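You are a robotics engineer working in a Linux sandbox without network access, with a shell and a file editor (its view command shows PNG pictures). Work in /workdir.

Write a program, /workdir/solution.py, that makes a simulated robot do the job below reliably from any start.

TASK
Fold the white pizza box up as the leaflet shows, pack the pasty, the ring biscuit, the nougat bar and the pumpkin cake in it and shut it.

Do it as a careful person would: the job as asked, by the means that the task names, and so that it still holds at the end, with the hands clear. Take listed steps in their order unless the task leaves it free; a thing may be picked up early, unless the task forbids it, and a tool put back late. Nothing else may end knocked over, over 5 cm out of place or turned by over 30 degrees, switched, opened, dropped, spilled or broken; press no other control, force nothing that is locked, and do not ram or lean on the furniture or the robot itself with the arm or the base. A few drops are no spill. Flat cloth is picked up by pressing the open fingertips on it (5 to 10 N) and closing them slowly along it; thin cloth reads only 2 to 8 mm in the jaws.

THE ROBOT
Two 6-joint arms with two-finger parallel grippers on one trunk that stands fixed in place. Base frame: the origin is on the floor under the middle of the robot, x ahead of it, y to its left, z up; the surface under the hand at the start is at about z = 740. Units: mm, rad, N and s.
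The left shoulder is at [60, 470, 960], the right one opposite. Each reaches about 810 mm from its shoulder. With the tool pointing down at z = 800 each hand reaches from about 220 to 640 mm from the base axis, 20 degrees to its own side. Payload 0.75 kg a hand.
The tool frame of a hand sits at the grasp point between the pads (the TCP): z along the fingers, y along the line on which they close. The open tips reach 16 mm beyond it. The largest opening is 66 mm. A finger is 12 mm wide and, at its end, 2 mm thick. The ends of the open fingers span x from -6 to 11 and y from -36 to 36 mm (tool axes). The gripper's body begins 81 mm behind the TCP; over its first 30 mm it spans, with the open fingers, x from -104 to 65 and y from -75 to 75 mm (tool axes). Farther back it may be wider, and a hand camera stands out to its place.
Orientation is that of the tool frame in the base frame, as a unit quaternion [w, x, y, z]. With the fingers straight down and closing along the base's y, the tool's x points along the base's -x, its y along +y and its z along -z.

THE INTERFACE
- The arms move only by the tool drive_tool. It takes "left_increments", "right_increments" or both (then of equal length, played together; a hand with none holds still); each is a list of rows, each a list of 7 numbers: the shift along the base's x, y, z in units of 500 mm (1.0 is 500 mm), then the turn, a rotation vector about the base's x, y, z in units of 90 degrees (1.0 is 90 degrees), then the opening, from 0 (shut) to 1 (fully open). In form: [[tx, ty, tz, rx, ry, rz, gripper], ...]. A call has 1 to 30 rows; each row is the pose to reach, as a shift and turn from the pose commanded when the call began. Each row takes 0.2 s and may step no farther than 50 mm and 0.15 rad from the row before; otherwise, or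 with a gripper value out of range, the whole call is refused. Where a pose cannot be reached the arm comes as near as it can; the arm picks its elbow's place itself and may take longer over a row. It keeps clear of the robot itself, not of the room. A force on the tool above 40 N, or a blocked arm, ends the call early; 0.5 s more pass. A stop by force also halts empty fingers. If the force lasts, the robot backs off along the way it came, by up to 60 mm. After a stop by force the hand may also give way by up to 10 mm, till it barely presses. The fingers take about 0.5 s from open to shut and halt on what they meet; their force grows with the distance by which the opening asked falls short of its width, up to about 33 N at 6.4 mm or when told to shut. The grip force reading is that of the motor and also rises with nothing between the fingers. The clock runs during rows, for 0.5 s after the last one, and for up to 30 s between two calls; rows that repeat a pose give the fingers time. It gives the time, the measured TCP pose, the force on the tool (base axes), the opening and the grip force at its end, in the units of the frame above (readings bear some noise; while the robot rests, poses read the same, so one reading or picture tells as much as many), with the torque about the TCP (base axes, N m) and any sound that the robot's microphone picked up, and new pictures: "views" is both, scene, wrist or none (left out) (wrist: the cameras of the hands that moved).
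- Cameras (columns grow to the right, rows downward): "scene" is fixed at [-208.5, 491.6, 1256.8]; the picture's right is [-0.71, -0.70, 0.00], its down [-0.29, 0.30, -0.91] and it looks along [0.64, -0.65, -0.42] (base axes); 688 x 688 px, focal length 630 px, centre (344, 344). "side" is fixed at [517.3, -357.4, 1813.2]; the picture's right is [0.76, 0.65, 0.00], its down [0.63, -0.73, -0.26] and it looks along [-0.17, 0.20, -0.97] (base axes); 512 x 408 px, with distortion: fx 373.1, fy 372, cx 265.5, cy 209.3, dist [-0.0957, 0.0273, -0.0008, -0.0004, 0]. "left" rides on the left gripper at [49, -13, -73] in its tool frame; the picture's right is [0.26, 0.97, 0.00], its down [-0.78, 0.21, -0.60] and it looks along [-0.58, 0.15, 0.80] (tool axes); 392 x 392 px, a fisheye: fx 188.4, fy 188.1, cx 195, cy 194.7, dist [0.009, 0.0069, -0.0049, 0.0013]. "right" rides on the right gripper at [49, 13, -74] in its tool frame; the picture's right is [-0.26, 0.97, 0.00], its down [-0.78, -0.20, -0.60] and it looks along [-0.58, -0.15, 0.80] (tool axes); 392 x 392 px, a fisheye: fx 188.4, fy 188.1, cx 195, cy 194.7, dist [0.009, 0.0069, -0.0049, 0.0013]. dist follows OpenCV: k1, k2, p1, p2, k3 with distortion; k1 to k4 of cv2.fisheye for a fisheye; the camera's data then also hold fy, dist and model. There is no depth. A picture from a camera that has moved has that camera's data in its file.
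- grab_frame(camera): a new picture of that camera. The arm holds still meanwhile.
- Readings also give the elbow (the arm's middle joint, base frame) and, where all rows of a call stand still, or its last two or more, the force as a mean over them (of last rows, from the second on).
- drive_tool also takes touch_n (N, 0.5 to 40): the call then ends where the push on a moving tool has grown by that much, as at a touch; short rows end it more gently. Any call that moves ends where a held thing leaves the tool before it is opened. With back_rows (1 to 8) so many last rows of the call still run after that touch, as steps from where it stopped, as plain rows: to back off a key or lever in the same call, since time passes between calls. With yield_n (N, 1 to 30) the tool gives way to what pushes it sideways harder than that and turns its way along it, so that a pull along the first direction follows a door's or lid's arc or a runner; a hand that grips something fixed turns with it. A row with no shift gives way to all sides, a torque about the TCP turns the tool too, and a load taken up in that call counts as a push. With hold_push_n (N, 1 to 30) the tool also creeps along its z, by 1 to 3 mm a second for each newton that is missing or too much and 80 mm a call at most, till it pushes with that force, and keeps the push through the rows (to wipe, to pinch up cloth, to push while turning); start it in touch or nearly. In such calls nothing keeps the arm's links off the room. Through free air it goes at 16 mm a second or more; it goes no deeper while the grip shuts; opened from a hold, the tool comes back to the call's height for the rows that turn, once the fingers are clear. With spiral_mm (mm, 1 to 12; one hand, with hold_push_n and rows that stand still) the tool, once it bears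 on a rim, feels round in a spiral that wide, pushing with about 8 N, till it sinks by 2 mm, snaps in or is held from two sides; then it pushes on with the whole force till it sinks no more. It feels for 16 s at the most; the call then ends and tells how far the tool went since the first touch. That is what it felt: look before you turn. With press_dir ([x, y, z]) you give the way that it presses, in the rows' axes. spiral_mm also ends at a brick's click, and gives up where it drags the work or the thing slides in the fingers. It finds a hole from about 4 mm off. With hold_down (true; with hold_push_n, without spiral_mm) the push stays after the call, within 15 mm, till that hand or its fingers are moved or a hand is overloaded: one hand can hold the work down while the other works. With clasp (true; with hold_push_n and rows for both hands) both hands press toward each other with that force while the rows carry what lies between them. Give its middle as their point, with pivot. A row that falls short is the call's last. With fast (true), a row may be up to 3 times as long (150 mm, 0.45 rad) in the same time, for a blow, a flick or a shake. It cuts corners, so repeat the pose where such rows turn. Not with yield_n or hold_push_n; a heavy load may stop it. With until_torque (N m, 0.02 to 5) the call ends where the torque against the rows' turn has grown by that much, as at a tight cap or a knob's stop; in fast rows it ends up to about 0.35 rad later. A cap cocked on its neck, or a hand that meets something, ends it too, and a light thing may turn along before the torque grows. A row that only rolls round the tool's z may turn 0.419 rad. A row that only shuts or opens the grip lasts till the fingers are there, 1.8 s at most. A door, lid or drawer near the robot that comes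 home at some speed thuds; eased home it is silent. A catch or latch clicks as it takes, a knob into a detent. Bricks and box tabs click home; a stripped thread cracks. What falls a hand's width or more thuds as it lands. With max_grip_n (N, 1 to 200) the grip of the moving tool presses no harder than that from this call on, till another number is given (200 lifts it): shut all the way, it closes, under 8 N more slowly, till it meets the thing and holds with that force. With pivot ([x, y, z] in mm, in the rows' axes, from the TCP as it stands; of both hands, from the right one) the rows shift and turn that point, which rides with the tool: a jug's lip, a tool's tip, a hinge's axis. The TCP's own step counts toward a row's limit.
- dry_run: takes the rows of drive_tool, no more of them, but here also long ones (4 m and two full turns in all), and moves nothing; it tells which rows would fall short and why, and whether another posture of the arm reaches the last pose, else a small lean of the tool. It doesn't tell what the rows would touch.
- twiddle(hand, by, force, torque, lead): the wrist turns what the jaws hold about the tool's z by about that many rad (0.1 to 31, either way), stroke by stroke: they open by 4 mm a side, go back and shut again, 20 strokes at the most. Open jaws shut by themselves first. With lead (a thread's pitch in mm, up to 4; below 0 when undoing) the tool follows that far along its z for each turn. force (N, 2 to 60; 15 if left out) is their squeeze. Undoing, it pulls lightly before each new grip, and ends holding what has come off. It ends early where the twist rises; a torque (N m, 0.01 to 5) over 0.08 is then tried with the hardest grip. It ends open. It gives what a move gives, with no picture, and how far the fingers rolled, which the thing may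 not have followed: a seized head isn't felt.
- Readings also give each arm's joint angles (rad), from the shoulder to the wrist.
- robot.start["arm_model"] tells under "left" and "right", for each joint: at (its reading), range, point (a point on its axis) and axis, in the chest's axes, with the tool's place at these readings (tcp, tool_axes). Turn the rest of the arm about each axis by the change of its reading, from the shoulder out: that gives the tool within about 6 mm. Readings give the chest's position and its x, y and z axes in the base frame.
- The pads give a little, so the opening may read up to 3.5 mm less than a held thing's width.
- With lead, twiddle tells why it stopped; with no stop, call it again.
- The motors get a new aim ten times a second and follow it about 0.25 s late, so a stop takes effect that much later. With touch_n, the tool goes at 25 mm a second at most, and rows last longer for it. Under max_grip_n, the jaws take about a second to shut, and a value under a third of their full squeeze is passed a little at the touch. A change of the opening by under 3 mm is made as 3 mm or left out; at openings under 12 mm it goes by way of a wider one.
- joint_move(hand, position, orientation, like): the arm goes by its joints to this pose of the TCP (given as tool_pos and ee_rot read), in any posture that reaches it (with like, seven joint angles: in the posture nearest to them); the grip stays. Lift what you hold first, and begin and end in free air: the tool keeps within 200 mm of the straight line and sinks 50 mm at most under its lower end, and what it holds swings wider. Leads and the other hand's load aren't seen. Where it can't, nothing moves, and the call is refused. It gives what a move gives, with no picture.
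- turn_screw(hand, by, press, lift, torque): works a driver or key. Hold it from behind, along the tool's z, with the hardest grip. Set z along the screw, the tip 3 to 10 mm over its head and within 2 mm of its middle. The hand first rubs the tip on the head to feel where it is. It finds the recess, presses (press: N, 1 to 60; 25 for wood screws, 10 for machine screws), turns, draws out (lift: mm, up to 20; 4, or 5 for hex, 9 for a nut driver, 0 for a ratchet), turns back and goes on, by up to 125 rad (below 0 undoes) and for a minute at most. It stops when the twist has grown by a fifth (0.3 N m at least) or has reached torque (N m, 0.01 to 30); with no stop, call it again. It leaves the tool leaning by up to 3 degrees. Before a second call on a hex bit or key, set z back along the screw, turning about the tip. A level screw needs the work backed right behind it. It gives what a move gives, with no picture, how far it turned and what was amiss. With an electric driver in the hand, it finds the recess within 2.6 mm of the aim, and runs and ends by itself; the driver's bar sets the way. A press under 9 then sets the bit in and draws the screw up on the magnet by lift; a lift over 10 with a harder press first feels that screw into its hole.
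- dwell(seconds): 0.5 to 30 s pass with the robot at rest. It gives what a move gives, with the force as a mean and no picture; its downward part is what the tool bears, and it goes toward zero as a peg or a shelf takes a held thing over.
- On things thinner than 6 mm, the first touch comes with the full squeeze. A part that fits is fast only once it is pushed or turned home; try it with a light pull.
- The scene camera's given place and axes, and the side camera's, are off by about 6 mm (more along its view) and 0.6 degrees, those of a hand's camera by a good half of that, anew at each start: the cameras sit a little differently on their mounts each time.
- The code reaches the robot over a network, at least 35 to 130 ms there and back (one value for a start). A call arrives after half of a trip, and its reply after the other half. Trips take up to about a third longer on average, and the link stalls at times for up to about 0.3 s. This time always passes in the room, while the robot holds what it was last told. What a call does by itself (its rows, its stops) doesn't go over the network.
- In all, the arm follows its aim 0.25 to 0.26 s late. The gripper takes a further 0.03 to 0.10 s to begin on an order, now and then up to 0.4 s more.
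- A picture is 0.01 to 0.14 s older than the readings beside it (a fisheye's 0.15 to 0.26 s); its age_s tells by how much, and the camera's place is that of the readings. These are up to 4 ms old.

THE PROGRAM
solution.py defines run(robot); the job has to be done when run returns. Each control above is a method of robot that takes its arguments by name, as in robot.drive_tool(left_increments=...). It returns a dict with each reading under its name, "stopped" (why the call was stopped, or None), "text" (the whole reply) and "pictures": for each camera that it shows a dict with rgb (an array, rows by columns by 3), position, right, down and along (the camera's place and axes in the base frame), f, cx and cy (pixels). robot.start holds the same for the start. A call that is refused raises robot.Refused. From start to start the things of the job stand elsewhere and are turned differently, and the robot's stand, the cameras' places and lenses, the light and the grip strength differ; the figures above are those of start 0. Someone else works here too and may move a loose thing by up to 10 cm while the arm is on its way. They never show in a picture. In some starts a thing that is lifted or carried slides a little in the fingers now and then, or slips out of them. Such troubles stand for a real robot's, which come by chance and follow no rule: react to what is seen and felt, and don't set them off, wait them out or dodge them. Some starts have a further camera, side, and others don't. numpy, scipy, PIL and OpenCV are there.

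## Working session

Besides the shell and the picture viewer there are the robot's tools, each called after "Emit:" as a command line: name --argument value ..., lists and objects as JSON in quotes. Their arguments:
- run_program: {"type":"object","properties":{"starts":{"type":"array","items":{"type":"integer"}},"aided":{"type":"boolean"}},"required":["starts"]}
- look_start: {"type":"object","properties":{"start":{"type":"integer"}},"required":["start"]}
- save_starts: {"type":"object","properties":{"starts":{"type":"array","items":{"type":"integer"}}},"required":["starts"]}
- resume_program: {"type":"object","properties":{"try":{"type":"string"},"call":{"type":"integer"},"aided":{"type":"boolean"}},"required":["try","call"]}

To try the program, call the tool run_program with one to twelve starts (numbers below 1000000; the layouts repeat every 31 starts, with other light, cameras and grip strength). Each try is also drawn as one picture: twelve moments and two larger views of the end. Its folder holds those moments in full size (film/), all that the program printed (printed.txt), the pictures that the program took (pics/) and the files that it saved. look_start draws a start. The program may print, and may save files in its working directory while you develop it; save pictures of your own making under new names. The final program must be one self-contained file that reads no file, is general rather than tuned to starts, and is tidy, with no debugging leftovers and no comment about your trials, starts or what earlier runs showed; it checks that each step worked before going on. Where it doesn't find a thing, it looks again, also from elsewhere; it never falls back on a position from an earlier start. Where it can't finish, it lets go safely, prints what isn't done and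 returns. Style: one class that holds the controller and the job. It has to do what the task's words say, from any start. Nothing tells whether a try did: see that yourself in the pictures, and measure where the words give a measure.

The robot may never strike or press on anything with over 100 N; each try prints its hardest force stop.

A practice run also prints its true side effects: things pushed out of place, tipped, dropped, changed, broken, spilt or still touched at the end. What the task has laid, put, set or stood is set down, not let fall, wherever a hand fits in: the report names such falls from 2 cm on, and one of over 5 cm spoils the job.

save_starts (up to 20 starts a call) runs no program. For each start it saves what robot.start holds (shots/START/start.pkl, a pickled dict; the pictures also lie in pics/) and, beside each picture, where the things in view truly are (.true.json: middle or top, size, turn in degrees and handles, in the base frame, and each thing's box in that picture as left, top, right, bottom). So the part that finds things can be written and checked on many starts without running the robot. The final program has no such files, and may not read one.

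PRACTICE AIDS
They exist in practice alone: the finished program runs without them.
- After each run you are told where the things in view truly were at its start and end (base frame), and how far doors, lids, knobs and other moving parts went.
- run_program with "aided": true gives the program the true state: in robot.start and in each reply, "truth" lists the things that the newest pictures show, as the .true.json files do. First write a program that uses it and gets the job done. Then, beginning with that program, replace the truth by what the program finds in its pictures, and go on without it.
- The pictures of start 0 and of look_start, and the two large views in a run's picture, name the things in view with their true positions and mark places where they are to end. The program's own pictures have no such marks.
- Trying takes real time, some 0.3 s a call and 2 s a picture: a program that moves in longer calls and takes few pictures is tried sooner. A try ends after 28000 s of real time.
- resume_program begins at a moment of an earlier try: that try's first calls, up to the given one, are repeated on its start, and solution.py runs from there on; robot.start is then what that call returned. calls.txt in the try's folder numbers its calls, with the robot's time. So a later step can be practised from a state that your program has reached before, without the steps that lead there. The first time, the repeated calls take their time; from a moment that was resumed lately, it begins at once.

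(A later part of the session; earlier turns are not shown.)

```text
truly, parts that move: white pizza box inner wall turns from 90 (shut) to 0 (open) degrees: 0 at the start, 0 to 105.4 on the way, 90.6 at the end; white pizza box front wall turns from 90 (shut) to 0 (open) degrees: -0 at the start, -0.1 to 90.5 on the way, 89.4 at the end; white pizza box wall top turns from 90 (shut) to 0 (open) degrees: -0 at the start, -0 to 147.1 on the way, 88.6 at the end; white pizza box left side turns from 90 (shut) to 0 (open) degrees: 0 at the start, 0 to 141.2 on the way, 89.5 at the end; white pizza box right side turns from 90 (shut) to 0 (open) degrees: 0 at the start, 0 to 140.6 on the way, 89.5 at the end; white pizza box left front ear turns from 90 (shut) to 0 (open) degrees: -0 at the start, -10 to 147.5 on the way, 89.6 at the end; white pizza box right front ear turns from 90 (shut) to 0 (open) degrees: -0 at the start, -9.7 to 153.2 on the way, 89.6 at the end; white pizza box back wall turns from 90 (shut) to 0 (open) degrees: -0 at the start, -2.7 to 90.8 on the way, 87.8 at the end
The box is folded, packed and shut.

start 1015: the program ran to its end; ended at 2360 s after 1031 calls; force stops 0; side effects: none; picture: runs/103_start1015/film.png
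truly, at the start (base frame, mm): white pizza box middle [460.0, -211.0, 741.0], turned 176.0 degrees; pasty middle [418.0, 89.0, 754.0], turned -174.0 degrees; white pizza box inside top [460.0, -212.0, 742.0], turned 176.0 degrees; ring biscuit middle [427.0, 167.0, 753.0], turned -178.0 degrees; nougat bar middle [406.0, 234.0, 753.0], turned 179.0 degrees; pumpkin cake middle [414.0, 292.0, 754.0], turned -176.0 degrees; baking sheet middle [414.0, 188.0, 744.0], turned -178.0 degrees; white pizza box right front ear middle [352.0, -82.0, 741.0], turned to -0.0 degrees (shut 90.0, open 0.0); white pizza box right side middle [344.0, -204.0, 741.0], turned to 0.0 degrees (shut 90.0, open 0.0); white pizza box front wall middle [468.0, -90.0, 741.0], turned to -0.0 degrees (shut 90.0, open 0.0); white pizza box wall top middle [470.0, -62.0, 741.0], turned to -0.0 degrees (shut 90.0, open 0.0); white pizza box inner wall middle [471.0, -35.0, 741.0], turned to 0.0 degrees (shut 90.0, open 0.0); white pizza box right back ear middle [336.0, -324.0, 741.0], turned to 0.0 degrees (shut 90.0, open 0.0); white pizza box left front ear middle [584.0, -97.0, 741.0], turned to -0.0 degrees (shut 90.0, open 0.0); white pizza box back wall middle [452.0, -332.0, 741.0], turned to -0.0 degrees (shut 90.0, open 0.0); white pizza box left side middle [576.0, -219.0, 741.0], turned to 0.0 degrees (shut 90.0, open 0.0)
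truly, at the end (base frame, mm): white pizza box middle [412.0, -196.0, 741.0], turned 179.0 degrees; pasty middle [443.0, -239.0, 753.0], turned -92.0 degrees; white pizza box inside top [412.0, -197.0, 742.0], turned 179.0 degrees; ring biscuit middle [387.0, -152.0, 751.0], turned 123.0 degrees; nougat bar middle [377.0, -236.0, 751.0], turned -91.0 degrees; pumpkin cake middle [450.0, -157.0, 752.0], turned -91.0 degrees; white pizza box right back ear middle [347.0, -287.0, 767.0], turned to 90.0 degrees (shut 90.0, open 0.0); white pizza box back wall middle [410.0, -292.0, 767.0], turned to 87.5 degrees (shut 90.0, open 0.0); white pizza box lid middle [412.0, -202.0, 794.0], turned to 90.9 degrees (shut 90.0, open 0.0); white pizza box right lid wing middle [325.0, -196.0, 774.0], turned to 89.4 degrees (shut 90.0, open 0.0); white pizza box left back ear middle [474.0, -290.0, 767.0], turned to 90.0 degrees (shut 90.0, open 0.0); white pizza box right side middle [321.0, -194.0, 767.0], turned to 89.6 degrees (shut 90.0, open 0.0); baking sheet middle [414.0, 188.0, 744.0], turned -178.0 degrees; white pizza box left lid wing middle [498.0, -200.0, 774.0], turned to 95.5 degrees (shut 90.0, open 0.0); white pizza box left side middle [504.0, -197.0, 767.0], turned to 89.5 degrees (shut 90.0, open 0.0); white pizza box wall top middle [414.0, -103.0, 792.0], turned to 92.1 degrees (shut 90.0, open 0.0)
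truly, parts that move: white pizza box right front ear turns from 90 (shut) to 0 (open) degrees: -0 at the start, -12.2 to 154.2 on the way, 89.6 at the end; white pizza box right side turns from 90 (shut) to 0 (open) degrees: 0 at the start, 0 to 141.8 on the way, 89.6 at the end; white pizza box front wall turns from 90 (shut) to 0 (open) degrees: -0 at the start, -0.1 to 90.5 on the way, 89.5 at the end; white pizza box wall top turns from 90 (shut) to 0 (open) degrees: -0 at the start, -0 to 146.1 on the way, 92.1 at the end; white pizza box inner wall turns from 90 (shut) to 0 (open) degrees: 0 at the start, 0 to 106.7 on the way, 87.1 at the end; white pizza box right back ear turns from 90 (shut) to 0 (open) degrees: 0 at the start, -12.2 to 158.8 on the way, 90 at the end; white pizza box left front ear turns from 90 (shut) to 0 (open) degrees: -0 at the start, -18.2 to 150.1 on the way, 89.6 at the end; white pizza box back wall turns from 90 (shut) to 0 (open) degrees: -0 at the start, -2.7 to 90.8 on the way, 87.5 at the end
The box is folded, packed and shut.

start 1016: the program ran to its end; ended at 327 s after 135 calls; force stops 0; side effects: none; picture: runs/103_start1016/film.png
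truly, at the start (base frame, mm): white pizza box middle [376.0, -110.0, 741.0], turned 145.0 degrees; pasty middle [524.0, 226.0, 754.0], turned -74.0 degrees; white pizza box inside top [375.0, -111.0, 742.0], turned 145.0 degrees; ring biscuit middle [447.0, 221.0, 753.0], turned -78.0 degrees; nougat bar middle [384.0, 189.0, 753.0], turned -81.0 degrees; pumpkin cake middle [325.0, 186.0, 754.0], turned -76.0 degrees; baking sheet middle [428.0, 205.0, 744.0], turned -78.0 degrees; white pizza box right side middle [280.0, -43.0, 741.0], turned to 0.0 degrees (shut 90.0, open 0.0); white pizza box back wall middle [307.0, -209.0, 741.0], turned to -0.0 degrees (shut 90.0, open 0.0); white pizza box right back ear middle [212.0, -142.0, 741.0], turned to 0.0 degrees (shut 90.0, open 0.0); white pizza box front wall middle [445.0, -10.0, 741.0], turned to -0.0 degrees (shut 90.0, open 0.0); white pizza box right front ear middle [351.0, 57.0, 741.0], turned to -0.0 degrees (shut 90.0, open 0.0); white pizza box left side middle [472.0, -176.0, 741.0], turned to -0.0 degrees (shut 90.0, open 0.0); white pizza box wall top middle [461.0, 13.0, 741.0], turned to -0.0 degrees (shut 90.0, open 0.0); white pizza box left back ear middle [402.0, -275.0, 741.0], turned to 0.0 degrees (shut 90.0, open 0.0); white pizza box inner wall middle [477.0, 35.0, 741.0], turned to -0.0 degrees (shut 90.0, open 0.0)
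truly, at the end (base frame, mm): white pizza box middle [436.0, -84.0, 741.0], turned 144.0 degrees; pasty middle [524.0, 226.0, 754.0], turned -74.0 degrees; white pizza box inside top [435.0, -86.0, 743.0], turned 144.0 degrees; ring biscuit middle [447.0, 221.0, 753.0], turned -78.0 degrees; nougat bar middle [384.0, 189.0, 753.0], turned -81.0 degrees; pumpkin cake middle [325.0, 186.0, 754.0], turned -76.0 degrees; white pizza box left lid wing middle [383.0, -343.0, 741.0], turned to 0.0 degrees (shut 90.0, open 0.0); white pizza box lid middle [298.0, -277.0, 741.0], turned to 0.0 degrees (shut 90.0, open 0.0); white pizza box lid flap middle [232.0, -369.0, 741.0], turned to 0.0 degrees (shut 90.0, open 0.0); white pizza box left back ear middle [461.0, -250.0, 741.0], turned to 0.0 degrees (shut 90.0, open 0.0); white pizza box back wall middle [366.0, -183.0, 741.0], turned to -0.0 degrees (shut 90.0, open 0.0); white pizza box right lid wing middle [208.0, -218.0, 741.0], turned to 0.0 degrees (shut 90.0, open 0.0); baking sheet middle [428.0, 205.0, 744.0], turned -78.0 degrees; white pizza box right back ear middle [271.0, -114.0, 741.0], turned to 0.0 degrees (shut 90.0, open 0.0); white pizza box left side middle [531.0, -152.0, 741.0], turned to 0.0 degrees (shut 90.0, open 0.0); white pizza box right front ear middle [413.0, 83.0, 741.0], turned to 0.1 degrees (shut 90.0, open 0.0)
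truly, parts that move: white pizza box right side turns from 90 (shut) to 0 (open) degrees: 0 at the start, 0 to 0 on the way, 0 at the end; white pizza box back wall turns from 90 (shut) to 0 (open) degrees: -0 at the start, -0 to -0 on the way, -0 at the end; white pizza box right back ear turns from 90 (shut) to 0 (open) degrees: 0 at the start, 0 to 0 on the way, 0 at the end; white pizza box front wall turns from 90 (shut) to 0 (open) degrees: -0 at the start, -0 to -0 on the way, 0 at the end; white pizza box right front ear turns from 90 (shut) to 0 (open) degrees: -0 at the start, -0 to 0.1 on the way, 0.1 at the end; white pizza box left side turns from 90 (shut) to 0 (open) degrees: -0 at the start, -0 to -0 on the way, 0 at the end; white pizza box wall top turns from 90 (shut) to 0 (open) degrees: -0 at the start, -0 to -0 on the way, 0 at the end; white pizza box left back ear turns from 90 (shut) to 0 (open) degrees: 0 at the start, 0 to 0 on the way, 0 at the end
Stopped while folding the left side up: there is no room to work at the box. Not done: folding the box, packing the pasty, packing the nougat bar, packing the pumpkin cake, packing the ring biscuit, shutting the box.

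start 1017: the program ran to its end; ended at 2263 s after 987 calls; force stops 2, the hardest at 45 N; side effects: none; picture: runs/103_start1017/film.png
truly, at the start (base frame, mm): white pizza box middle [412.0, -108.0, 741.0], turned 173.0 degrees; pasty middle [617.0, 255.0, 754.0], turned -84.0 degrees; white pizza box inside top [412.0, -110.0, 742.0], turned 173.0 degrees; ring biscuit middle [539.0, 264.0, 753.0], turned -88.0 degrees; nougat bar middle [472.0, 243.0, 753.0], turned -91.0 degrees; pumpkin cake middle [414.0, 251.0, 754.0], turned -86.0 degrees; white pizza box right side middle [297.0, -93.0, 741.0], turned to 0.0 degrees (shut 90.0, open 0.0); white pizza box right front ear middle [312.0, 28.0, 741.0], turned to -0.0 degrees (shut 90.0, open 0.0); white pizza box front wall middle [428.0, 12.0, 741.0], turned to -0.0 degrees (shut 90.0, open 0.0); white pizza box wall top middle [431.0, 40.0, 741.0], turned to -0.0 degrees (shut 90.0, open 0.0); white pizza box right back ear middle [282.0, -213.0, 741.0], turned to 0.0 degrees (shut 90.0, open 0.0); white pizza box back wall middle [397.0, -228.0, 741.0], turned to -0.0 degrees (shut 90.0, open 0.0); white pizza box inner wall middle [435.0, 67.0, 741.0], turned to 0.0 degrees (shut 90.0, open 0.0); baking sheet middle [518.0, 251.0, 744.0], turned -88.0 degrees; white pizza box left side middle [528.0, -123.0, 741.0], turned to 0.0 degrees (shut 90.0, open 0.0); white pizza box left front ear middle [543.0, -2.0, 741.0], turned to -0.0 degrees (shut 90.0, open 0.0)
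truly, at the end (base frame, mm): white pizza box middle [329.0, -80.0, 741.0], turned -169.0 degrees; pasty middle [367.0, -113.0, 753.0], turned -80.0 degrees; white pizza box inside top [330.0, -81.0, 742.0], turned -169.0 degrees; ring biscuit middle [294.0, -46.0, 751.0], turned -165.0 degrees; nougat bar middle [295.0, -114.0, 751.0], turned -82.0 degrees; pumpkin cake middle [356.0, -38.0, 752.0], turned -79.0 degrees; white pizza box right lid wing middle [289.0, -330.0, 772.0], turned to 90.2 degrees (shut 90.0, open 0.0); white pizza box lid middle [373.0, -308.0, 752.0], turned to -30.5 degrees (shut 90.0, open 0.0); white pizza box lid flap middle [393.0, -409.0, 759.0], turned to 58.7 degrees (shut 90.0, open 0.0); white pizza box left lid wing middle [458.0, -297.0, 772.0], turned to 96.9 degrees (shut 90.0, open 0.0); white pizza box right back ear middle [284.0, -181.0, 767.0], turned to 93.8 degrees (shut 90.0, open 0.0); white pizza box back wall middle [352.0, -196.0, 752.0], turned to 24.4 degrees (shut 90.0, open 0.0); white pizza box left back ear middle [409.0, -154.0, 767.0], turned to 99.5 degrees (shut 90.0, open 0.0); baking sheet middle [518.0, 251.0, 744.0], turned -88.0 degrees; white pizza box right side middle [239.0, -97.0, 767.0], turned to 89.3 degrees (shut 90.0, open 0.0); white pizza box left side middle [419.0, -62.0, 767.0], turned to 89.2 degrees (shut 90.0, open 0.0)
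truly, parts that move: white pizza box right side turns from 90 (shut) to 0 (open) degrees: 0 at the start, 0 to 139.7 on the way, 89.3 at the end; white pizza box right front ear turns from 90 (shut) to 0 (open) degrees: -0 at the start, -6.6 to 151.1 on the way, 89.6 at the end; white pizza box front wall turns from 90 (shut) to 0 (open) degrees: -0 at the start, -0.1 to 90.7 on the way, 89.4 at the end; white pizza box wall top turns from 90 (shut) to 0 (open) degrees: -0 at the start, -0 to 149.6 on the way, 90 at the end; white pizza box right back ear turns from 90 (shut) to 0 (open) degrees: 0 at the start, -6.6 to 158.6 on the way, 93.8 at the end; white pizza box back wall turns from 90 (shut) to 0 (open) degrees: -0 at the start, -2.7 to 86 on the way, 24.4 at the end; white pizza box inner wall turns from 90 (shut) to 0 (open) degrees: 0 at the start, -0.4 to 106.4 on the way, 89.2 at the end; white pizza box left side turns from 90 (shut) to 0 (open) degrees: 0 at the start, 0 to 144.5 on the way, 89.2 at the end
Stopped while shutting the lid: the box does not look as it should. Not done: shutting the box.

start 1018: the program ran to its end; ended at 2235 s after 999 calls; force stops 0; side effects: none; picture: runs/103_start1018/film.png
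truly, at the start (base frame, mm): white pizza box middle [461.0, -244.0, 741.0], turned -173.0 degrees; pasty middle [353.0, 146.0, 754.0], turned 87.0 degrees; white pizza box inside top [461.0, -245.0, 742.0], turned -173.0 degrees; ring biscuit middle [428.0, 125.0, 753.0], turned 83.0 degrees; nougat bar middle [497.0, 134.0, 753.0], turned 80.0 degrees; pumpkin cake middle [554.0, 116.0, 754.0], turned 85.0 degrees; white pizza box right front ear middle [330.0, -137.0, 741.0], turned to -0.0 degrees (shut 90.0, open 0.0); white pizza box right side middle [345.0, -258.0, 741.0], turned to 0.0 degrees (shut 90.0, open 0.0); baking sheet middle [451.0, 134.0, 744.0], turned 83.0 degrees; white pizza box front wall middle [446.0, -124.0, 741.0], turned to -0.0 degrees (shut 90.0, open 0.0); white pizza box wall top middle [442.0, -96.0, 741.0], turned to -0.0 degrees (shut 90.0, open 0.0); white pizza box inner wall middle [439.0, -68.0, 741.0], turned to 0.0 degrees (shut 90.0, open 0.0); white pizza box right back ear middle [361.0, -378.0, 741.0], turned to 0.0 degrees (shut 90.0, open 0.0); white pizza box left front ear middle [561.0, -108.0, 741.0], turned to -0.0 degrees (shut 90.0, open 0.0); white pizza box left side middle [577.0, -229.0, 741.0], turned to 0.0 degrees (shut 90.0, open 0.0); white pizza box back wall middle [476.0, -364.0, 741.0], turned to -0.0 degrees (shut 90.0, open 0.0)
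truly, at the end (base frame, mm): white pizza box middle [402.0, -198.0, 741.0], turned -177.0 degrees; pasty middle [437.0, -235.0, 753.0], turned 93.0 degrees; white pizza box inside top [402.0, -199.0, 742.0], turned -177.0 degrees; ring biscuit middle [372.0, -161.0, 751.0], turned 59.0 degrees; nougat bar middle [367.0, -240.0, 751.0], turned 93.0 degrees; pumpkin cake middle [436.0, -160.0, 752.0], turned 93.0 degrees; white pizza box right back ear middle [343.0, -293.0, 767.0], turned to 91.8 degrees (shut 90.0, open 0.0); white pizza box back wall middle [407.0, -294.0, 767.0], turned to 87.8 degrees (shut 90.0, open 0.0); white pizza box lid middle [402.0, -204.0, 793.0], turned to 91.2 degrees (shut 90.0, open 0.0); white pizza box right lid wing middle [315.0, -205.0, 773.0], turned to 90.1 degrees (shut 90.0, open 0.0); white pizza box right side middle [310.0, -203.0, 767.0], turned to 89.5 degrees (shut 90.0, open 0.0); white pizza box left back ear middle [471.0, -285.0, 767.0], turned to 92.4 degrees (shut 90.0, open 0.0); white pizza box left lid wing middle [487.0, -195.0, 774.0], turned to 96.9 degrees (shut 90.0, open 0.0); white pizza box left side middle [493.0, -192.0, 767.0], turned to 89.5 degrees (shut 90.0, open 0.0); white pizza box wall top middle [396.0, -105.0, 792.0], turned to 90.9 degrees (shut 90.0, open 0.0); white pizza box lid flap middle [397.0, -112.0, 774.0], turned to 88.5 degrees (shut 90.0, open 0.0)
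truly, parts that move: white pizza box right front ear turns from 90 (shut) to 0 (open) degrees: -0 at the start, -12.5 to 153.9 on the way, 89.6 at the end; white pizza box right side turns from 90 (shut) to 0 (open) degrees: 0 at the start, 0 to 141.9 on the way, 89.5 at the end; white pizza box front wall turns from 90 (shut) to 0 (open) degrees: -0 at the start, -0.1 to 90.4 on the way, 89.4 at the end; white pizza box wall top turns from 90 (shut) to 0 (open) degrees: -0 at the start, -0 to 146.6 on the way, 90.9 at the end; white pizza box inner wall turns from 90 (shut) to 0 (open) degrees: 0 at the start, 0 to 106.6 on the way, 88.3 at the end; white pizza box right back ear turns from 90 (shut) to 0 (open) degrees: 0 at the start, -12.5 to 155.3 on the way, 91.8 at the end; white pizza box left front ear turns from 90 (shut) to 0 (open) degrees: -0 at the start, -23.7 to 151.8 on the way, 89.6 at the end; white pizza box left side turns from 90 (shut) to 0 (open) degrees: 0 at the start, 0 to 145.8 on the way, 89.5 at the end
The box is folded, packed and shut.

start 1019: the program ran to its end; ended at 2218 s after 985 calls; force stops 1, the hardest at 40 N; side effects: none; picture: runs/103_start1019/film.png
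truly, at the start (base frame, mm): white pizza box middle [398.0, -210.0, 741.0], turned 165.0 degrees; pasty middle [694.0, 153.0, 754.0], turned -101.0 degrees; white pizza box inside top [398.0, -212.0, 742.0], turned 165.0 degrees; ring biscuit middle [623.0, 184.0, 753.0], turned -105.0 degrees; nougat bar middle [553.0, 184.0, 753.0], turned -108.0 degrees; pumpkin cake middle [499.0, 208.0, 754.0], turned -103.0 degrees; white pizza box right side middle [286.0, -180.0, 741.0], turned to 0.0 degrees (shut 90.0, open 0.0); white pizza box right front ear middle [318.0, -62.0, 741.0], turned to -0.0 degrees (shut 90.0, open 0.0); white pizza box front wall middle [430.0, -93.0, 741.0], turned to -0.0 degrees (shut 90.0, open 0.0); baking sheet middle [599.0, 178.0, 744.0], turned -105.0 degrees; white pizza box wall top middle [437.0, -66.0, 741.0], turned to -0.0 degrees (shut 90.0, open 0.0); white pizza box inner wall middle [445.0, -40.0, 741.0], turned to -0.0 degrees (shut 90.0, open 0.0); white pizza box right back ear middle [255.0, -296.0, 741.0], turned to 0.0 degrees (shut 90.0, open 0.0); white pizza box back wall middle [367.0, -327.0, 741.0], turned to -0.0 degrees (shut 90.0, open 0.0); white pizza box left side middle [511.0, -241.0, 741.0], turned to 0.0 degrees (shut 90.0, open 0.0); white pizza box left front ear middle [543.0, -123.0, 741.0], turned to -0.0 degrees (shut 90.0, open 0.0)
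truly, at the end (base frame, mm): white pizza box middle [407.0, -192.0, 741.0], turned -176.0 degrees; pasty middle [439.0, -228.0, 753.0], turned -83.0 degrees; white pizza box inside top [407.0, -194.0, 742.0], turned -176.0 degrees; ring biscuit middle [376.0, -157.0, 751.0], turned -126.0 degrees; nougat bar middle [369.0, -233.0, 751.0], turned -87.0 degrees; pumpkin cake middle [438.0, -153.0, 752.0], turned -87.0 degrees; white pizza box right back ear middle [349.0, -288.0, 767.0], turned to 92.0 degrees (shut 90.0, open 0.0); white pizza box back wall middle [413.0, -289.0, 767.0], turned to 87.8 degrees (shut 90.0, open 0.0); white pizza box lid middle [407.0, -198.0, 793.0], turned to 91.2 degrees (shut 90.0, open 0.0); white pizza box right lid wing middle [320.0, -200.0, 773.0], turned to 90.4 degrees (shut 90.0, open 0.0); white pizza box right side middle [315.0, -198.0, 767.0], turned to 89.4 degrees (shut 90.0, open 0.0); white pizza box left back ear middle [476.0, -279.0, 767.0], turned to 92.5 degrees (shut 90.0, open 0.0); white pizza box left lid wing middle [492.0, -189.0, 773.0], turned to 96.2 degrees (shut 90.0, open 0.0); white pizza box left side middle [498.0, -186.0, 767.0], turned to 89.5 degrees (shut 90.0, open 0.0); white pizza box wall top middle [401.0, -99.0, 792.0], turned to 89.0 degrees (shut 90.0, open 0.0); white pizza box lid flap middle [401.0, -106.0, 774.0], turned to 88.5 degrees (shut 90.0, open 0.0)
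truly, parts that move: white pizza box right side turns from 90 (shut) to 0 (open) degrees: 0 at the start, 0 to 140.8 on the way, 89.4 at the end; white pizza box right front ear turns from 90 (shut) to 0 (open) degrees: -0 at the start, -10.2 to 154 on the way, 89.6 at the end; white pizza box front wall turns from 90 (shut) to 0 (open) degrees: -0 at the start, -0.1 to 90.5 on the way, 89.4 at the end; white pizza box wall top turns from 90 (shut) to 0 (open) degrees: -0 at the start, -0 to 147.8 on the way, 89 at the end; white pizza box inner wall turns from 90 (shut) to 0 (open) degrees: -0 at the start, -0 to 107.6 on the way, 90.2 at the end; white pizza box right back ear turns from 90 (shut) to 0 (open) degrees: 0 at the start, -10.2 to 158.7 on the way, 92 at the end; white pizza box back wall turns from 90 (shut) to 0 (open) degrees: -0 at the start, -1.1 to 90.8 on the way, 87.8 at the end; white pizza box left side turns from 90 (shut) to 0 (open) degrees: 0 at the start, 0 to 145 on the way, 89.5 at the end
The box is folded, packed and shut.

start 1020: the program ran to its end; ended at 2608 s after 1118 calls; force stops 0; side effects: none; picture: runs/103_start1020/film.png
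truly, at the start (base frame, mm): white pizza box middle [397.0, -227.0, 741.0], turned -155.0 degrees; pasty middle [579.0, 139.0, 754.0], turned -117.0 degrees; white pizza box inside top [397.0, -228.0, 742.0], turned -155.0 degrees; ring biscuit middle [520.0, 189.0, 753.0], turned -121.0 degrees; nougat bar middle [452.0, 208.0, 753.0], turned -124.0 degrees; pumpkin cake middle [407.0, 247.0, 754.0], turned -119.0 degrees; white pizza box right front ear middle [239.0, -167.0, 741.0], turned to -0.0 degrees (shut 90.0, open 0.0); white pizza box wall top middle [332.0, -92.0, 741.0], turned to -0.0 degrees (shut 90.0, open 0.0); white pizza box inner wall middle [321.0, -67.0, 741.0], turned to 0.0 degrees (shut 90.0, open 0.0); white pizza box front wall middle [345.0, -117.0, 741.0], turned to -0.0 degrees (shut 90.0, open 0.0); baking sheet middle [494.0, 190.0, 744.0], turned -121.0 degrees; white pizza box right side middle [291.0, -277.0, 741.0], turned to 0.0 degrees (shut 90.0, open 0.0); white pizza box left front ear middle [449.0, -66.0, 741.0], turned to -0.0 degrees (shut 90.0, open 0.0); white pizza box left side middle [502.0, -176.0, 741.0], turned to 0.0 degrees (shut 90.0, open 0.0); white pizza box right back ear middle [343.0, -385.0, 741.0], turned to 0.0 degrees (shut 90.0, open 0.0); white pizza box back wall middle [449.0, -336.0, 741.0], turned to -0.0 degrees (shut 90.0, open 0.0)
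truly, at the end (base frame, mm): white pizza box middle [343.0, -74.0, 741.0], turned -170.0 degrees; pasty middle [595.0, 146.0, 754.0], turned -115.0 degrees; white pizza box inside top [343.0, -75.0, 742.0], turned -170.0 degrees; ring biscuit middle [309.0, -41.0, 751.0], turned -160.0 degrees; nougat bar middle [314.0, -118.0, 751.0], turned -80.0 degrees; pumpkin cake middle [370.0, -33.0, 752.0], turned -80.0 degrees; white pizza box lid flap middle [399.0, -382.0, 855.0], turned to 56.3 degrees (shut 90.0, open 0.0); white pizza box right lid wing middle [297.0, -307.0, 818.0], turned to 89.8 degrees (shut 90.0, open 0.0); white pizza box lid middle [384.0, -296.0, 799.0], turned to -2.3 degrees (shut 90.0, open 0.0); white pizza box left lid wing middle [467.0, -276.0, 818.0], turned to 95.5 degrees (shut 90.0, open 0.0); white pizza box right back ear middle [297.0, -177.0, 767.0], turned to 89.4 degrees (shut 90.0, open 0.0); white pizza box back wall middle [364.0, -191.0, 752.0], turned to 25.3 degrees (shut 90.0, open 0.0); white pizza box left back ear middle [422.0, -150.0, 767.0], turned to 98.3 degrees (shut 90.0, open 0.0); baking sheet middle [495.0, 190.0, 744.0], turned -121.0 degrees; white pizza box right side middle [253.0, -91.0, 767.0], turned to 89.2 degrees (shut 90.0, open 0.0); white pizza box left side middle [433.0, -57.0, 767.0], turned to 89.1 degrees (shut 90.0, open 0.0)
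truly, parts that move: white pizza box right front ear turns from 90 (shut) to 0 (open) degrees: -0 at the start, -14.5 to 154.3 on the way, 89.6 at the end; white pizza box wall top turns from 90 (shut) to 0 (open) degrees: -0 at the start, -0 to 152.5 on the way, 88.9 at the end; white pizza box inner wall turns from 90 (shut) to 0 (open) degrees: 0 at the start, 0 to 107.9 on the way, 90.2 at the end; white pizza box front wall turns from 90 (shut) to 0 (open) degrees: -0 at the start, -0.1 to 90.5 on the way, 89.5 at the end; white pizza box right side turns from 90 (shut) to 0 (open) degrees: 0 at the start, 0 to 142.9 on the way, 89.2 at the end; white pizza box left front ear turns from 90 (shut) to 0 (open) degrees: -0 at the start, -13.4 to 149.1 on the way, 89.6 at the end; white pizza box left side turns from 90 (shut) to 0 (open) degrees: 0 at the start, 0 to 142.4 on the way, 89.1 at the end; white pizza box right back ear turns from 90 (shut) to 0 (open) degrees: 0 at the start, -14.4 to 151.8 on the way, 89.4 at the end
Stopped while packing the pasty: the pasty can not be reached. Not done: packing the pasty, shutting the box.

start 1021: the program ran to its end; ended at 2357 s after 1042 calls; force stops 0; side effects: none; picture: runs/103_start1021/film.png
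truly, at the start (base frame, mm): white pizza box middle [461.0, -162.0, 741.0], turned -160.0 degrees; pasty middle [575.0, 190.0, 754.0], turned 125.0 degrees; white pizza box inside top [461.0, -164.0, 742.0], turned -160.0 degrees; ring biscuit middle [647.0, 220.0, 753.0], turned 121.0 degrees; nougat bar middle [696.0, 270.0, 753.0], turned 118.0 degrees; pumpkin cake middle [751.0, 292.0, 754.0], turned 123.0 degrees; white pizza box right front ear middle [310.0, -87.0, 741.0], turned to -0.0 degrees (shut 90.0, open 0.0); white pizza box front wall middle [420.0, -48.0, 741.0], turned to -0.0 degrees (shut 90.0, open 0.0); white pizza box wall top middle [411.0, -22.0, 741.0], turned to -0.0 degrees (shut 90.0, open 0.0); white pizza box inner wall middle [401.0, 4.0, 741.0], turned to 0.0 degrees (shut 90.0, open 0.0); white pizza box right side middle [351.0, -202.0, 741.0], turned to 0.0 degrees (shut 90.0, open 0.0); white pizza box left front ear middle [529.0, -9.0, 741.0], turned to -0.0 degrees (shut 90.0, open 0.0); white pizza box left side middle [571.0, -123.0, 741.0], turned to 0.0 degrees (shut 90.0, open 0.0); white pizza box right back ear middle [391.0, -315.0, 741.0], turned to 0.0 degrees (shut 90.0, open 0.0); white pizza box back wall middle [501.0, -276.0, 741.0], turned to -0.0 degrees (shut 90.0, open 0.0); white pizza box left back ear middle [611.0, -237.0, 741.0], turned to 0.0 degrees (shut 90.0, open 0.0)
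truly, at the end (base frame, mm): white pizza box middle [407.0, -185.0, 741.0], turned -180.0 degrees; pasty middle [443.0, -223.0, 753.0], turned 89.0 degrees; white pizza box inside top [407.0, -186.0, 742.0], turned -180.0 degrees; ring biscuit middle [380.0, -147.0, 751.0], turned 69.0 degrees; nougat bar middle [372.0, -225.0, 751.0], turned 90.0 degrees; pumpkin cake middle [444.0, -148.0, 752.0], turned 89.0 degrees; white pizza box right back ear middle [344.0, -276.0, 767.0], turned to 92.1 degrees (shut 90.0, open 0.0); white pizza box back wall middle [407.0, -281.0, 767.0], turned to 87.9 degrees (shut 90.0, open 0.0); white pizza box lid middle [407.0, -191.0, 793.0], turned to 91.5 degrees (shut 90.0, open 0.0); white pizza box right lid wing middle [320.0, -187.0, 773.0], turned to 90.3 degrees (shut 90.0, open 0.0); white pizza box left back ear middle [471.0, -276.0, 767.0], turned to 92.9 degrees (shut 90.0, open 0.0); white pizza box right side middle [316.0, -185.0, 767.0], turned to 89.5 degrees (shut 90.0, open 0.0); white pizza box left lid wing middle [493.0, -187.0, 773.0], turned to 93.4 degrees (shut 90.0, open 0.0); white pizza box left side middle [499.0, -185.0, 767.0], turned to 89.5 degrees (shut 90.0, open 0.0); white pizza box wall top middle [407.0, -92.0, 792.0], turned to 89.3 degrees (shut 90.0, open 0.0); white pizza box lid flap middle [407.0, -99.0, 773.0], turned to 88.3 degrees (shut 90.0, open 0.0)
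truly, parts that move: white pizza box right front ear turns from 90 (shut) to 0 (open) degrees: -0 at the start, -14.7 to 153.3 on the way, 89.6 at the end; white pizza box front wall turns from 90 (shut) to 0 (open) degrees: -0 at the start, -0.1 to 90.6 on the way, 89.4 at the end; white pizza box wall top turns from 90 (shut) to 0 (open) degrees: -0 at the start, -0 to 150.7 on the way, 89.3 at the end; white pizza box inner wall turns from 90 (shut) to 0 (open) degrees: 0 at the start, 0 to 104.1 on the way, 89.9 at the end; white pizza box right side turns from 90 (shut) to 0 (open) degrees: 0 at the start, 0 to 143 on the way, 89.5 at the end; white pizza box left front ear turns from 90 (shut) to 0 (open) degrees: -0 at the start, -13.9 to 149 on the way, 89.6 at the end; white pizza box left side turns from 90 (shut) to 0 (open) degrees: 0 at the start, 0 to 142.6 on the way, 89.5 at the end; white pizza box right back ear turns from 90 (shut) to 0 (open) degrees: 0 at the start, -14.6 to 155.5 on the way, 92.1 at the end
The box is folded, packed and shut.

start 1022: the program ran to its end; ended at 2321 s after 984 calls; force stops 0; side effects: none; picture: runs/103_start1022/film.png
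truly, at the start (base frame, mm): white pizza box middle [329.0, -325.0, 741.0], turned 156.0 degrees; pasty middle [337.0, 61.0, 754.0], turned 99.0 degrees; white pizza box inside top [329.0, -326.0, 742.0], turned 156.0 degrees; ring biscuit middle [415.0, 55.0, 753.0], turned 95.0 degrees; nougat bar middle [481.0, 79.0, 753.0], turned 92.0 degrees; pumpkin cake middle [540.0, 74.0, 754.0], turned 97.0 degrees; baking sheet middle [436.0, 69.0, 744.0], turned 95.0 degrees; white pizza box front wall middle [378.0, -214.0, 741.0], turned to -0.0 degrees (shut 90.0, open 0.0); white pizza box wall top middle [390.0, -188.0, 741.0], turned to -0.0 degrees (shut 90.0, open 0.0); white pizza box inner wall middle [401.0, -163.0, 741.0], turned to -0.0 degrees (shut 90.0, open 0.0); white pizza box right front ear middle [272.0, -166.0, 741.0], turned to -0.0 degrees (shut 90.0, open 0.0); white pizza box right side middle [223.0, -277.0, 741.0], turned to 0.0 degrees (shut 90.0, open 0.0); white pizza box left front ear middle [485.0, -260.0, 741.0], turned to -0.0 degrees (shut 90.0, open 0.0); white pizza box left side middle [436.0, -372.0, 741.0], turned to 0.0 degrees (shut 90.0, open 0.0); white pizza box back wall middle [280.0, -435.0, 741.0], turned to -0.0 degrees (shut 90.0, open 0.0); white pizza box right back ear middle [174.0, -388.0, 741.0], turned to 0.0 degrees (shut 90.0, open 0.0)
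truly, at the end (base frame, mm): white pizza box middle [397.0, -189.0, 741.0], turned -176.0 degrees; pasty middle [433.0, -226.0, 753.0], turned 93.0 degrees; white pizza box inside top [397.0, -191.0, 742.0], turned -176.0 degrees; ring biscuit middle [367.0, -157.0, 751.0], turned 37.0 degrees; nougat bar middle [364.0, -234.0, 751.0], turned 94.0 degrees; pumpkin cake middle [430.0, -152.0, 752.0], turned 94.0 degrees; white pizza box back wall middle [404.0, -286.0, 767.0], turned to 87.8 degrees (shut 90.0, open 0.0); white pizza box lid middle [397.0, -196.0, 793.0], turned to 91.2 degrees (shut 90.0, open 0.0); white pizza box right lid wing middle [310.0, -198.0, 773.0], turned to 89.5 degrees (shut 90.0, open 0.0); white pizza box right side middle [306.0, -196.0, 767.0], turned to 89.5 degrees (shut 90.0, open 0.0); white pizza box left back ear middle [467.0, -275.0, 766.0], turned to 93.1 degrees (shut 90.0, open 0.0); white pizza box left lid wing middle [482.0, -185.0, 773.0], turned to 96.3 degrees (shut 90.0, open 0.0); white pizza box left side middle [488.0, -182.0, 767.0], turned to 89.9 degrees (shut 90.0, open 0.0); white pizza box wall top middle [390.0, -97.0, 792.0], turned to 86.9 degrees (shut 90.0, open 0.0); white pizza box lid flap middle [390.0, -104.0, 774.0], turned to 88.5 degrees (shut 90.0, open 0.0); white pizza box right front ear middle [328.0, -101.0, 767.0], turned to 89.6 degrees (shut 90.0, open 0.0)
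truly, parts that move: white pizza box front wall turns from 90 (shut) to 0 (open) degrees: -0 at the start, -0.1 to 90.5 on the way, 89.5 at the end; white pizza box wall top turns from 90 (shut) to 0 (open) degrees: -0 at the start, -0 to 148.6 on the way, 86.9 at the end; white pizza box inner wall turns from 90 (shut) to 0 (open) degrees: -0 at the start, -0 to 105.2 on the way, 92.2 at the end; white pizza box right front ear turns from 90 (shut) to 0 (open) degrees: -0 at the start, -19 to 153.6 on the way, 89.6 at the end; white pizza box right side turns from 90 (shut) to 0 (open) degrees: 0 at the start, 0 to 144.1 on the way, 89.5 at the end; white pizza box left front ear turns from 90 (shut) to 0 (open) degrees: -0 at the start, -22 to 150.7 on the way, 89.6 at the end; white pizza box left side turns from 90 (shut) to 0 (open) degrees: 0 at the start, 0 to 145.2 on the way, 89.9 at the end; white pizza box back wall turns from 90 (shut) to 0 (open) degrees: -0 at the start, -0.3 to 90.8 on the way, 87.8 at the end
The box is folded, packed and shut.

start 1023: the program ran to its end; ended at 2531 s after 1080 calls; force stops 0; side effects: none; picture: runs/103_start1023/film.png
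truly, at the start (base frame, mm): white pizza box middle [334.0, -266.0, 741.0], turned 175.0 degrees; pasty middle [455.0, 237.0, 754.0], turned -5.0 degrees; white pizza box inside top [334.0, -267.0, 742.0], turned 175.0 degrees; ring biscuit middle [432.0, 163.0, 753.0], turned -9.0 degrees; nougat bar middle [439.0, 93.0, 753.0], turned -12.0 degrees; pumpkin cake middle [421.0, 37.0, 754.0], turned -7.0 degrees; white pizza box right front ear middle [228.0, -135.0, 741.0], turned to -0.0 degrees (shut 90.0, open 0.0); white pizza box wall top middle [346.0, -117.0, 741.0], turned to -0.0 degrees (shut 90.0, open 0.0); white pizza box inner wall middle [349.0, -90.0, 741.0], turned to 0.0 degrees (shut 90.0, open 0.0); white pizza box front wall middle [344.0, -145.0, 741.0], turned to -0.0 degrees (shut 90.0, open 0.0); white pizza box right side middle [218.0, -256.0, 741.0], turned to 0.0 degrees (shut 90.0, open 0.0); baking sheet middle [440.0, 139.0, 744.0], turned -9.0 degrees; white pizza box left front ear middle [460.0, -154.0, 741.0], turned to -0.0 degrees (shut 90.0, open 0.0); white pizza box left side middle [450.0, -276.0, 741.0], turned to 0.0 degrees (shut 90.0, open 0.0); white pizza box right back ear middle [208.0, -376.0, 741.0], turned to 0.0 degrees (shut 90.0, open 0.0); white pizza box back wall middle [324.0, -386.0, 741.0], turned to -0.0 degrees (shut 90.0, open 0.0)
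truly, at the end (base frame, mm): white pizza box middle [396.0, -194.0, 741.0], turned -176.0 degrees; pasty middle [435.0, -234.0, 753.0], turned 93.0 degrees; white pizza box inside top [396.0, -196.0, 742.0], turned -176.0 degrees; ring biscuit middle [365.0, -158.0, 751.0], turned -57.0 degrees; nougat bar middle [361.0, -238.0, 751.0], turned 94.0 degrees; pumpkin cake middle [431.0, -155.0, 752.0], turned 94.0 degrees; white pizza box right back ear middle [339.0, -291.0, 766.0], turned to 90.1 degrees (shut 90.0, open 0.0); white pizza box back wall middle [403.0, -291.0, 767.0], turned to 87.6 degrees (shut 90.0, open 0.0); white pizza box lid middle [396.0, -200.0, 792.0], turned to 92.0 degrees (shut 90.0, open 0.0); white pizza box right lid wing middle [309.0, -203.0, 772.0], turned to 90.3 degrees (shut 90.0, open 0.0); white pizza box right side middle [305.0, -201.0, 767.0], turned to 90.2 degrees (shut 90.0, open 0.0); white pizza box left back ear middle [466.0, -282.0, 767.0], turned to 90.4 degrees (shut 90.0, open 0.0); white pizza box left lid wing middle [482.0, -190.0, 772.0], turned to 93.6 degrees (shut 90.0, open 0.0); white pizza box left side middle [487.0, -187.0, 767.0], turned to 89.5 degrees (shut 90.0, open 0.0); white pizza box wall top middle [389.0, -101.0, 792.0], turned to 91.3 degrees (shut 90.0, open 0.0); white pizza box lid flap middle [389.0, -109.0, 772.0], turned to 87.7 degrees (shut 90.0, open 0.0)
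truly, parts that move: white pizza box right front ear turns from 90 (shut) to 0 (open) degrees: -0 at the start, -16.7 to 154.1 on the way, 89.6 at the end; white pizza box wall top turns from 90 (shut) to 0 (open) degrees: -0 at the start, -0 to 148.3 on the way, 91.3 at the end; white pizza box inner wall turns from 90 (shut) to 0 (open) degrees: 0 at the start, 0 to 108.1 on the way, 87.9 at the end; white pizza box front wall turns from 90 (shut) to 0 (open) degrees: -0 at the start, -0.1 to 90.5 on the way, 89.5 at the end; white pizza box right side turns from 90 (shut) to 0 (open) degrees: 0 at the start, 0 to 143 on the way, 90.2 at the end; white pizza box left front ear turns from 90 (shut) to 0 (open) degrees: -0 at the start, -14.7 to 149.8 on the way, 89.6 at the end; white pizza box left side turns from 90 (shut) to 0 (open) degrees: 0 at the start, 0 to 143 on the way, 89.5 at the end; white pizza box right back ear turns from 90 (shut) to 0 (open) degrees: 0 at the start, -16.7 to 156.7 on the way, 90.1 at the end
The box is folded, packed and shut.
```

```bash
cd /workdir/runs; for s in 1016 1017 1020; do ls 103_start$s; wc -l 103_start$s/calls.txt; ls 103_start$s/pics | wc -l; done; cat /workdir/dev/har.py; sed -n 60,135p 103_start1016/calls.txt | cut -c1-150
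```

```text
calls.txt
film
film.png
pics
printed.txt
solution.py
135 103_start1016/calls.txt
120
calls.txt
film
film.png
pics
printed.txt
solution.py
987 103_start1017/calls.txt
496
calls.txt
film
film.png
pics
printed.txt
solution.py
1118 103_start1020/calls.txt
612
"""dev harness round packer.Packer"""
from packer import *
import packer,pickle,time,traceback,base
np.set_printoptions(precision=1,suppress=True,linewidth=200)
OUTF=None
def say(*a,brief=True):
    global OUTF
    if OUTF is None: OUTF=open('out.txt','w'),open('full.txt','w')
    for f in OUTF[not brief:]: print(*a,file=f,flush=True)
def detail(*a): say(*a,brief=False)
SHORT={'left side':'Ls','right side':'Rs','left front ear':'Lf','right front ear':'Rf','left back ear':'Lb','right back ear':'Rb','front wall':'F','wall top':'A','inner wall':'B','back wall':'K','lid':'L','left lid wing':'Lw','right lid wing':'Rw','lid flap':'P'}
def SHOW(n):
    for k,v in(('side',('Ls','Rs','Lf','Lb','Rf','Rb')),('ear',('Ls','Rs','Lf','Lb','Rf','Rb')),('top',('F','A','B')),('front wall',('F','A','B','Ls','Rs','Lf','Rf')),('inner',('F','A','B','Ls','Rs','Lf','Rf'))):
        if k in n: return v
    return ('K','L','P','Lw','Rw')
class Dev(Packer):
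    show=();snap=True;heard=''
    def __init__(s,robot,state=None):
        Dev.last=s;s.truth={};s.n=0;s.log=[];s.states={}
        if state:
            s.robot=robot;s.now={};s.unsure=set();s.__dict__.update(pickle.load(open(f'/workdir/runs/{state[0]}/states.pkl','rb'))[state[1]]);s.note(robot.start)
        else: super().__init__(robot)
    def note(s,r):
        super().note(r)
        for t in r.get('truth',[]): s.truth[t['name']]=t
        if 'truth' in r: s.fresh={t['name']:t for t in r['truth']}
    def call(s,control,**k):
        r=super().call(control,**k);s.n+=1
        if r.get('stopped'): (detail if 'left the tool' in r['stopped'] else say)('STOP',s.n,r['stopped'][11:].split('(the read')[0].split(';')[0].replace('the force on the tool passed its limit','F').replace('the held thing left the tool','slip'))
        for l in r.get('text','').split('\n'):
            if 'short' in l or 'reach' in l or 'sound' in l or 'hear' in l or 'microphone' in l: say('TEXT',s.n,l.replace('out of reach, approached as far as the arm can','')[:130])
        return r
    def picture(s,name):
        p,c=super().picture(name)
        s.log.append(dict(name=name,p={k:v for k,v in p.items() if k!='smooth'},cam=c,n=s.n,q={h:s.joints(h) for h in SIGN},tool={h:s.tool(h) for h in SIGN},gap={h:s.gap(h) for h in SIGN},truth=dict(s.truth),seen=set(getattr(s,'fresh',())),box=s.box,angles=dict(s.angles)));return p,c
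    def mark(s,tag):
        s.states[s.n]=pickle.loads(pickle.dumps({k:v for k,v in s.__dict__.items() if k not in('robot','log','states','show')}));A=s.tangles();say('#',tag,s.n,f"t{s.now['t']:.0f}",*[f'{v}{A.get(k,0):.0f}' for k,v in SHORT.items() if v in s.show])
    def tangles(s): return {n[16:]:t['now'] for n,t in s.truth.items() if 'now' in t}
    def tbox0(s):
        F=getattr(s,'fresh',s.truth);W='white pizza box'
        if W not in F: return base.true_box(s.truth)
        b=F[W];a=rad((b['yaw'])%360-180);P=[[0,0]];Q=[b['centre'][:2]]
        for n,(par,pt,ax,_) in PANELS.items():
            t=F.get(W+' '+n)
            if t and (par=='base' or (abs(t['pivot'][2]-741)<.5 and n in('lid','lid flap','wall top','inner wall'))): P.append(pt);Q.append(t['pivot'][:2])
        P=np.array(P,float);Q=np.array(Q,float);p=P-P.mean(0);q=(Q-Q.mean(0))@rz(a)[:2,:2]
        a+=(p[:,0]*q[:,1]-p[:,1]*q[:,0]).sum()/((p*p).sum()+57**2)
        return pose(rz(a),[*(Q.mean(0)-rz(a)[:2,:2]@P.mean(0)),TABLE])
    def st(s,tag,hand='right',K=np.eye(4),flip=None):
        if 'white pizza box' not in s.truth: return detail(tag,s.gap(hand),s.now[hand+'_force'])
        b=s.tbox();A=s.tangles();T=inv(b@K)@s.tool(hand);g=s.gap(hand);a,c=sorted([apply(T,TIP+[0,k*g/2,0]) for k in(1,-1)],key=lambda p:p[0])
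        detail(tag,a,c,'g',g,s.now[hand+'_grip_force'],'F',np.round(s.now[hand+'_force']),' '.join(f'{v}{A.get(k,0):.0f}'+'?'*('white pizza box '+k not in s.fresh) for k,v in SHORT.items() if v in s.show),'box',b[:2,3],round(heading(b)))
    def say(s,*a): say(*a)
    def gauge(s): s.G=s.box@inv(s.tbox0());say('gauge',s.box[:2,3]-s.tbox0()[:2,3],round(heading(s.G),1))
    G=np.eye(4)
    def tbox(s): return s.G@s.tbox0()
    def located(s,box,angles,share,views):
        n=len(views);tb=s.tbox();A=s.tangles();d=inv(tb)@box
        fresh=set().union(*[e['seen'] for e in s.log[-n:]])
        for e in s.log[-n:]: e.update(truth=dict(s.truth),fresh=fresh,tbox=tb,focus=1,doubt=dict(s.doubt),est=(box,angles,share))
        bad=[k for k in angles if s.doubt[k]>3 and abs(angles[k]-A.get(k,0))>(6 if 'ear' not in k else 28)]
        say('loc',s.n,np.r_[d[:2,3],heading(d)],f'{share:.2f}',*[f"{SHORT[k]}{A.get(k,0):.0f}>{v:.0f}" for k,v in angles.items() if s.doubt[k]>3],brief=bool(bad) or norm(d[:2,3])>3.5)
    def spotted(s,name,score,food,reach):
        t=s.truth[name];d=inv(s.G@planar(*t['centre'][:2],t['yaw']))@food
        say('spot',s.n,name[:4],reach,f'{score:.1f}',d[:2,3],round((heading(d)+90)%180-90),brief=bool(score<1.1 or norm(d[:2,3])>8))
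    def checked(s,hand,n,share): s.log[-1]['land']=1;say('check',s.n,hand,n,f'{share:.2f}',brief=share<.55)
    def go(s,first='',last=None):
        on=not first
        for name,f in s.steps():
            on=on or first in name
            if on:
                s.show=SHOW(name);detail('==',name);s.attempt(f);s.mark(''.join(w[:3].title() for w in name.split() if w!='the'))
                if last and last in name: return
    def food(s,tag,name):
        t=s.truth[name];T=s.tool('left');say(tag,'tip',apply(T,TIP),'lean',round(deg(np.arccos(-T[2,2]))),'g',s.gap('left'),s.now['left_grip_force'],t['centre'],t['yaw'],t['tilt'],'?'*(name not in s.fresh),'inbox',apply(inv(s.box)@s.G,t['centre']),brief='False' in tag)
    def tell(s,tag,hand,name): s.st(tag,hand,crease(name))
    def save(s): pickle.dump(s.log,open('log.pkl','wb'));pickle.dump(s.states,open('states.pkl','wb'))
def main(f):
    def run(robot):
        try: f(robot)
        except Trouble as e: say('TROUBLE',Dev.last.n,e,[f.name for f in traceback.extract_tb(e.__traceback__)][3:])
        except Exception: say(traceback.format_exc()[-600:])
        finally: Dev.last.save()
    return run
def adopt(robot,state):
    """a Dev from a state of the old framework (start 1, true gauge)"""
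    import ctl
    c=Dev(robot,('036_start1',48));G=c.tbox0=base.true_box(pickle.load(open('/workdir/runs/036_start1/states.pkl','rb'))[48]['truth'])@inv(c.box)
    d=pickle.load(open(f'/workdir/runs/{state[0]}/states.pkl','rb'))[state[1]]
    c.truth=d['truth'];c.now.update(d['r']);c.note(robot.start);c.n=d['n']
    for h in SIGN: c.errors[h][6:12]=untwist(G@twist(c.errors[h][6:12]))
    c.command['right']=d['cmd']['right'];c.opening['right']=d['g']['right'];c.aim['right']=c.tool('right');c.bias['right']=d['bias']['right']
    c.synchronise('left');c.box=c.tbox();return c
60 190.3 s drive_tool
61 190.4 s grab_frame
62 192.3 s drive_tool
63 193.6 s drive_tool
64 195.4 s drive_tool
65 197.7 s drive_tool
66 199.9 s drive_tool
67 201.9 s drive_tool
68 202.1 s grab_frame
69 206.6 s drive_tool
70 206.7 s grab_frame
71 209.5 s drive_tool
72 209.6 s grab_frame
73 214.5 s drive_tool
74 214.6 s grab_frame
75 217.2 s drive_tool
76 217.3 s grab_frame
77 221.8 s drive_tool
78 221.9 s grab_frame
79 223.2 s joint_move
80 224.1 s joint_move
81 226.5 s drive_tool
82 226.7 s grab_frame
83 231.6 s drive_tool
84 231.7 s grab_frame
85 234.3 s drive_tool
86 234.5 s grab_frame
87 239.0 s drive_tool
88 239.1 s grab_frame
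89 241.8 s drive_tool
90 241.9 s grab_frame
91 246.7 s drive_tool
92 246.9 s grab_frame
93 249.5 s drive_tool
94 249.6 s grab_frame
95 254.1 s drive_tool
96 254.3 s grab_frame
97 255.5 s joint_move
98 256.4 s joint_move
99 258.9 s drive_tool
100 259.0 s grab_frame
101 263.7 s drive_tool
102 263.8 s grab_frame
103 266.5 s drive_tool
104 266.6 s grab_frame
105 271.1 s drive_tool
106 271.2 s grab_frame
107 273.9 s drive_tool
108 274.0 s grab_frame
109 279.0 s drive_tool
110 279.1 s grab_frame
111 281.7 s drive_tool
112 281.9 s grab_frame
113 286.3 s drive_tool
114 286.4 s grab_frame
115 287.7 s joint_move
116 288.6 s joint_move
117 291.0 s drive_tool
118 291.2 s grab_frame
119 296.0 s drive_tool
120 296.2 s grab_frame
121 298.8 s drive_tool
122 298.9 s grab_frame
123 303.4 s drive_tool
124 303.5 s grab_frame
125 306.1 s drive_tool
126 306.2 s grab_frame
127 311.1 s drive_tool
128 311.3 s grab_frame
129 313.9 s drive_tool
130 314.1 s grab_frame
131 318.6 s drive_tool
132 318.7 s grab_frame
133 319.9 s joint_move
134 320.8 s joint_move
135 326.7 s drive_tool
```

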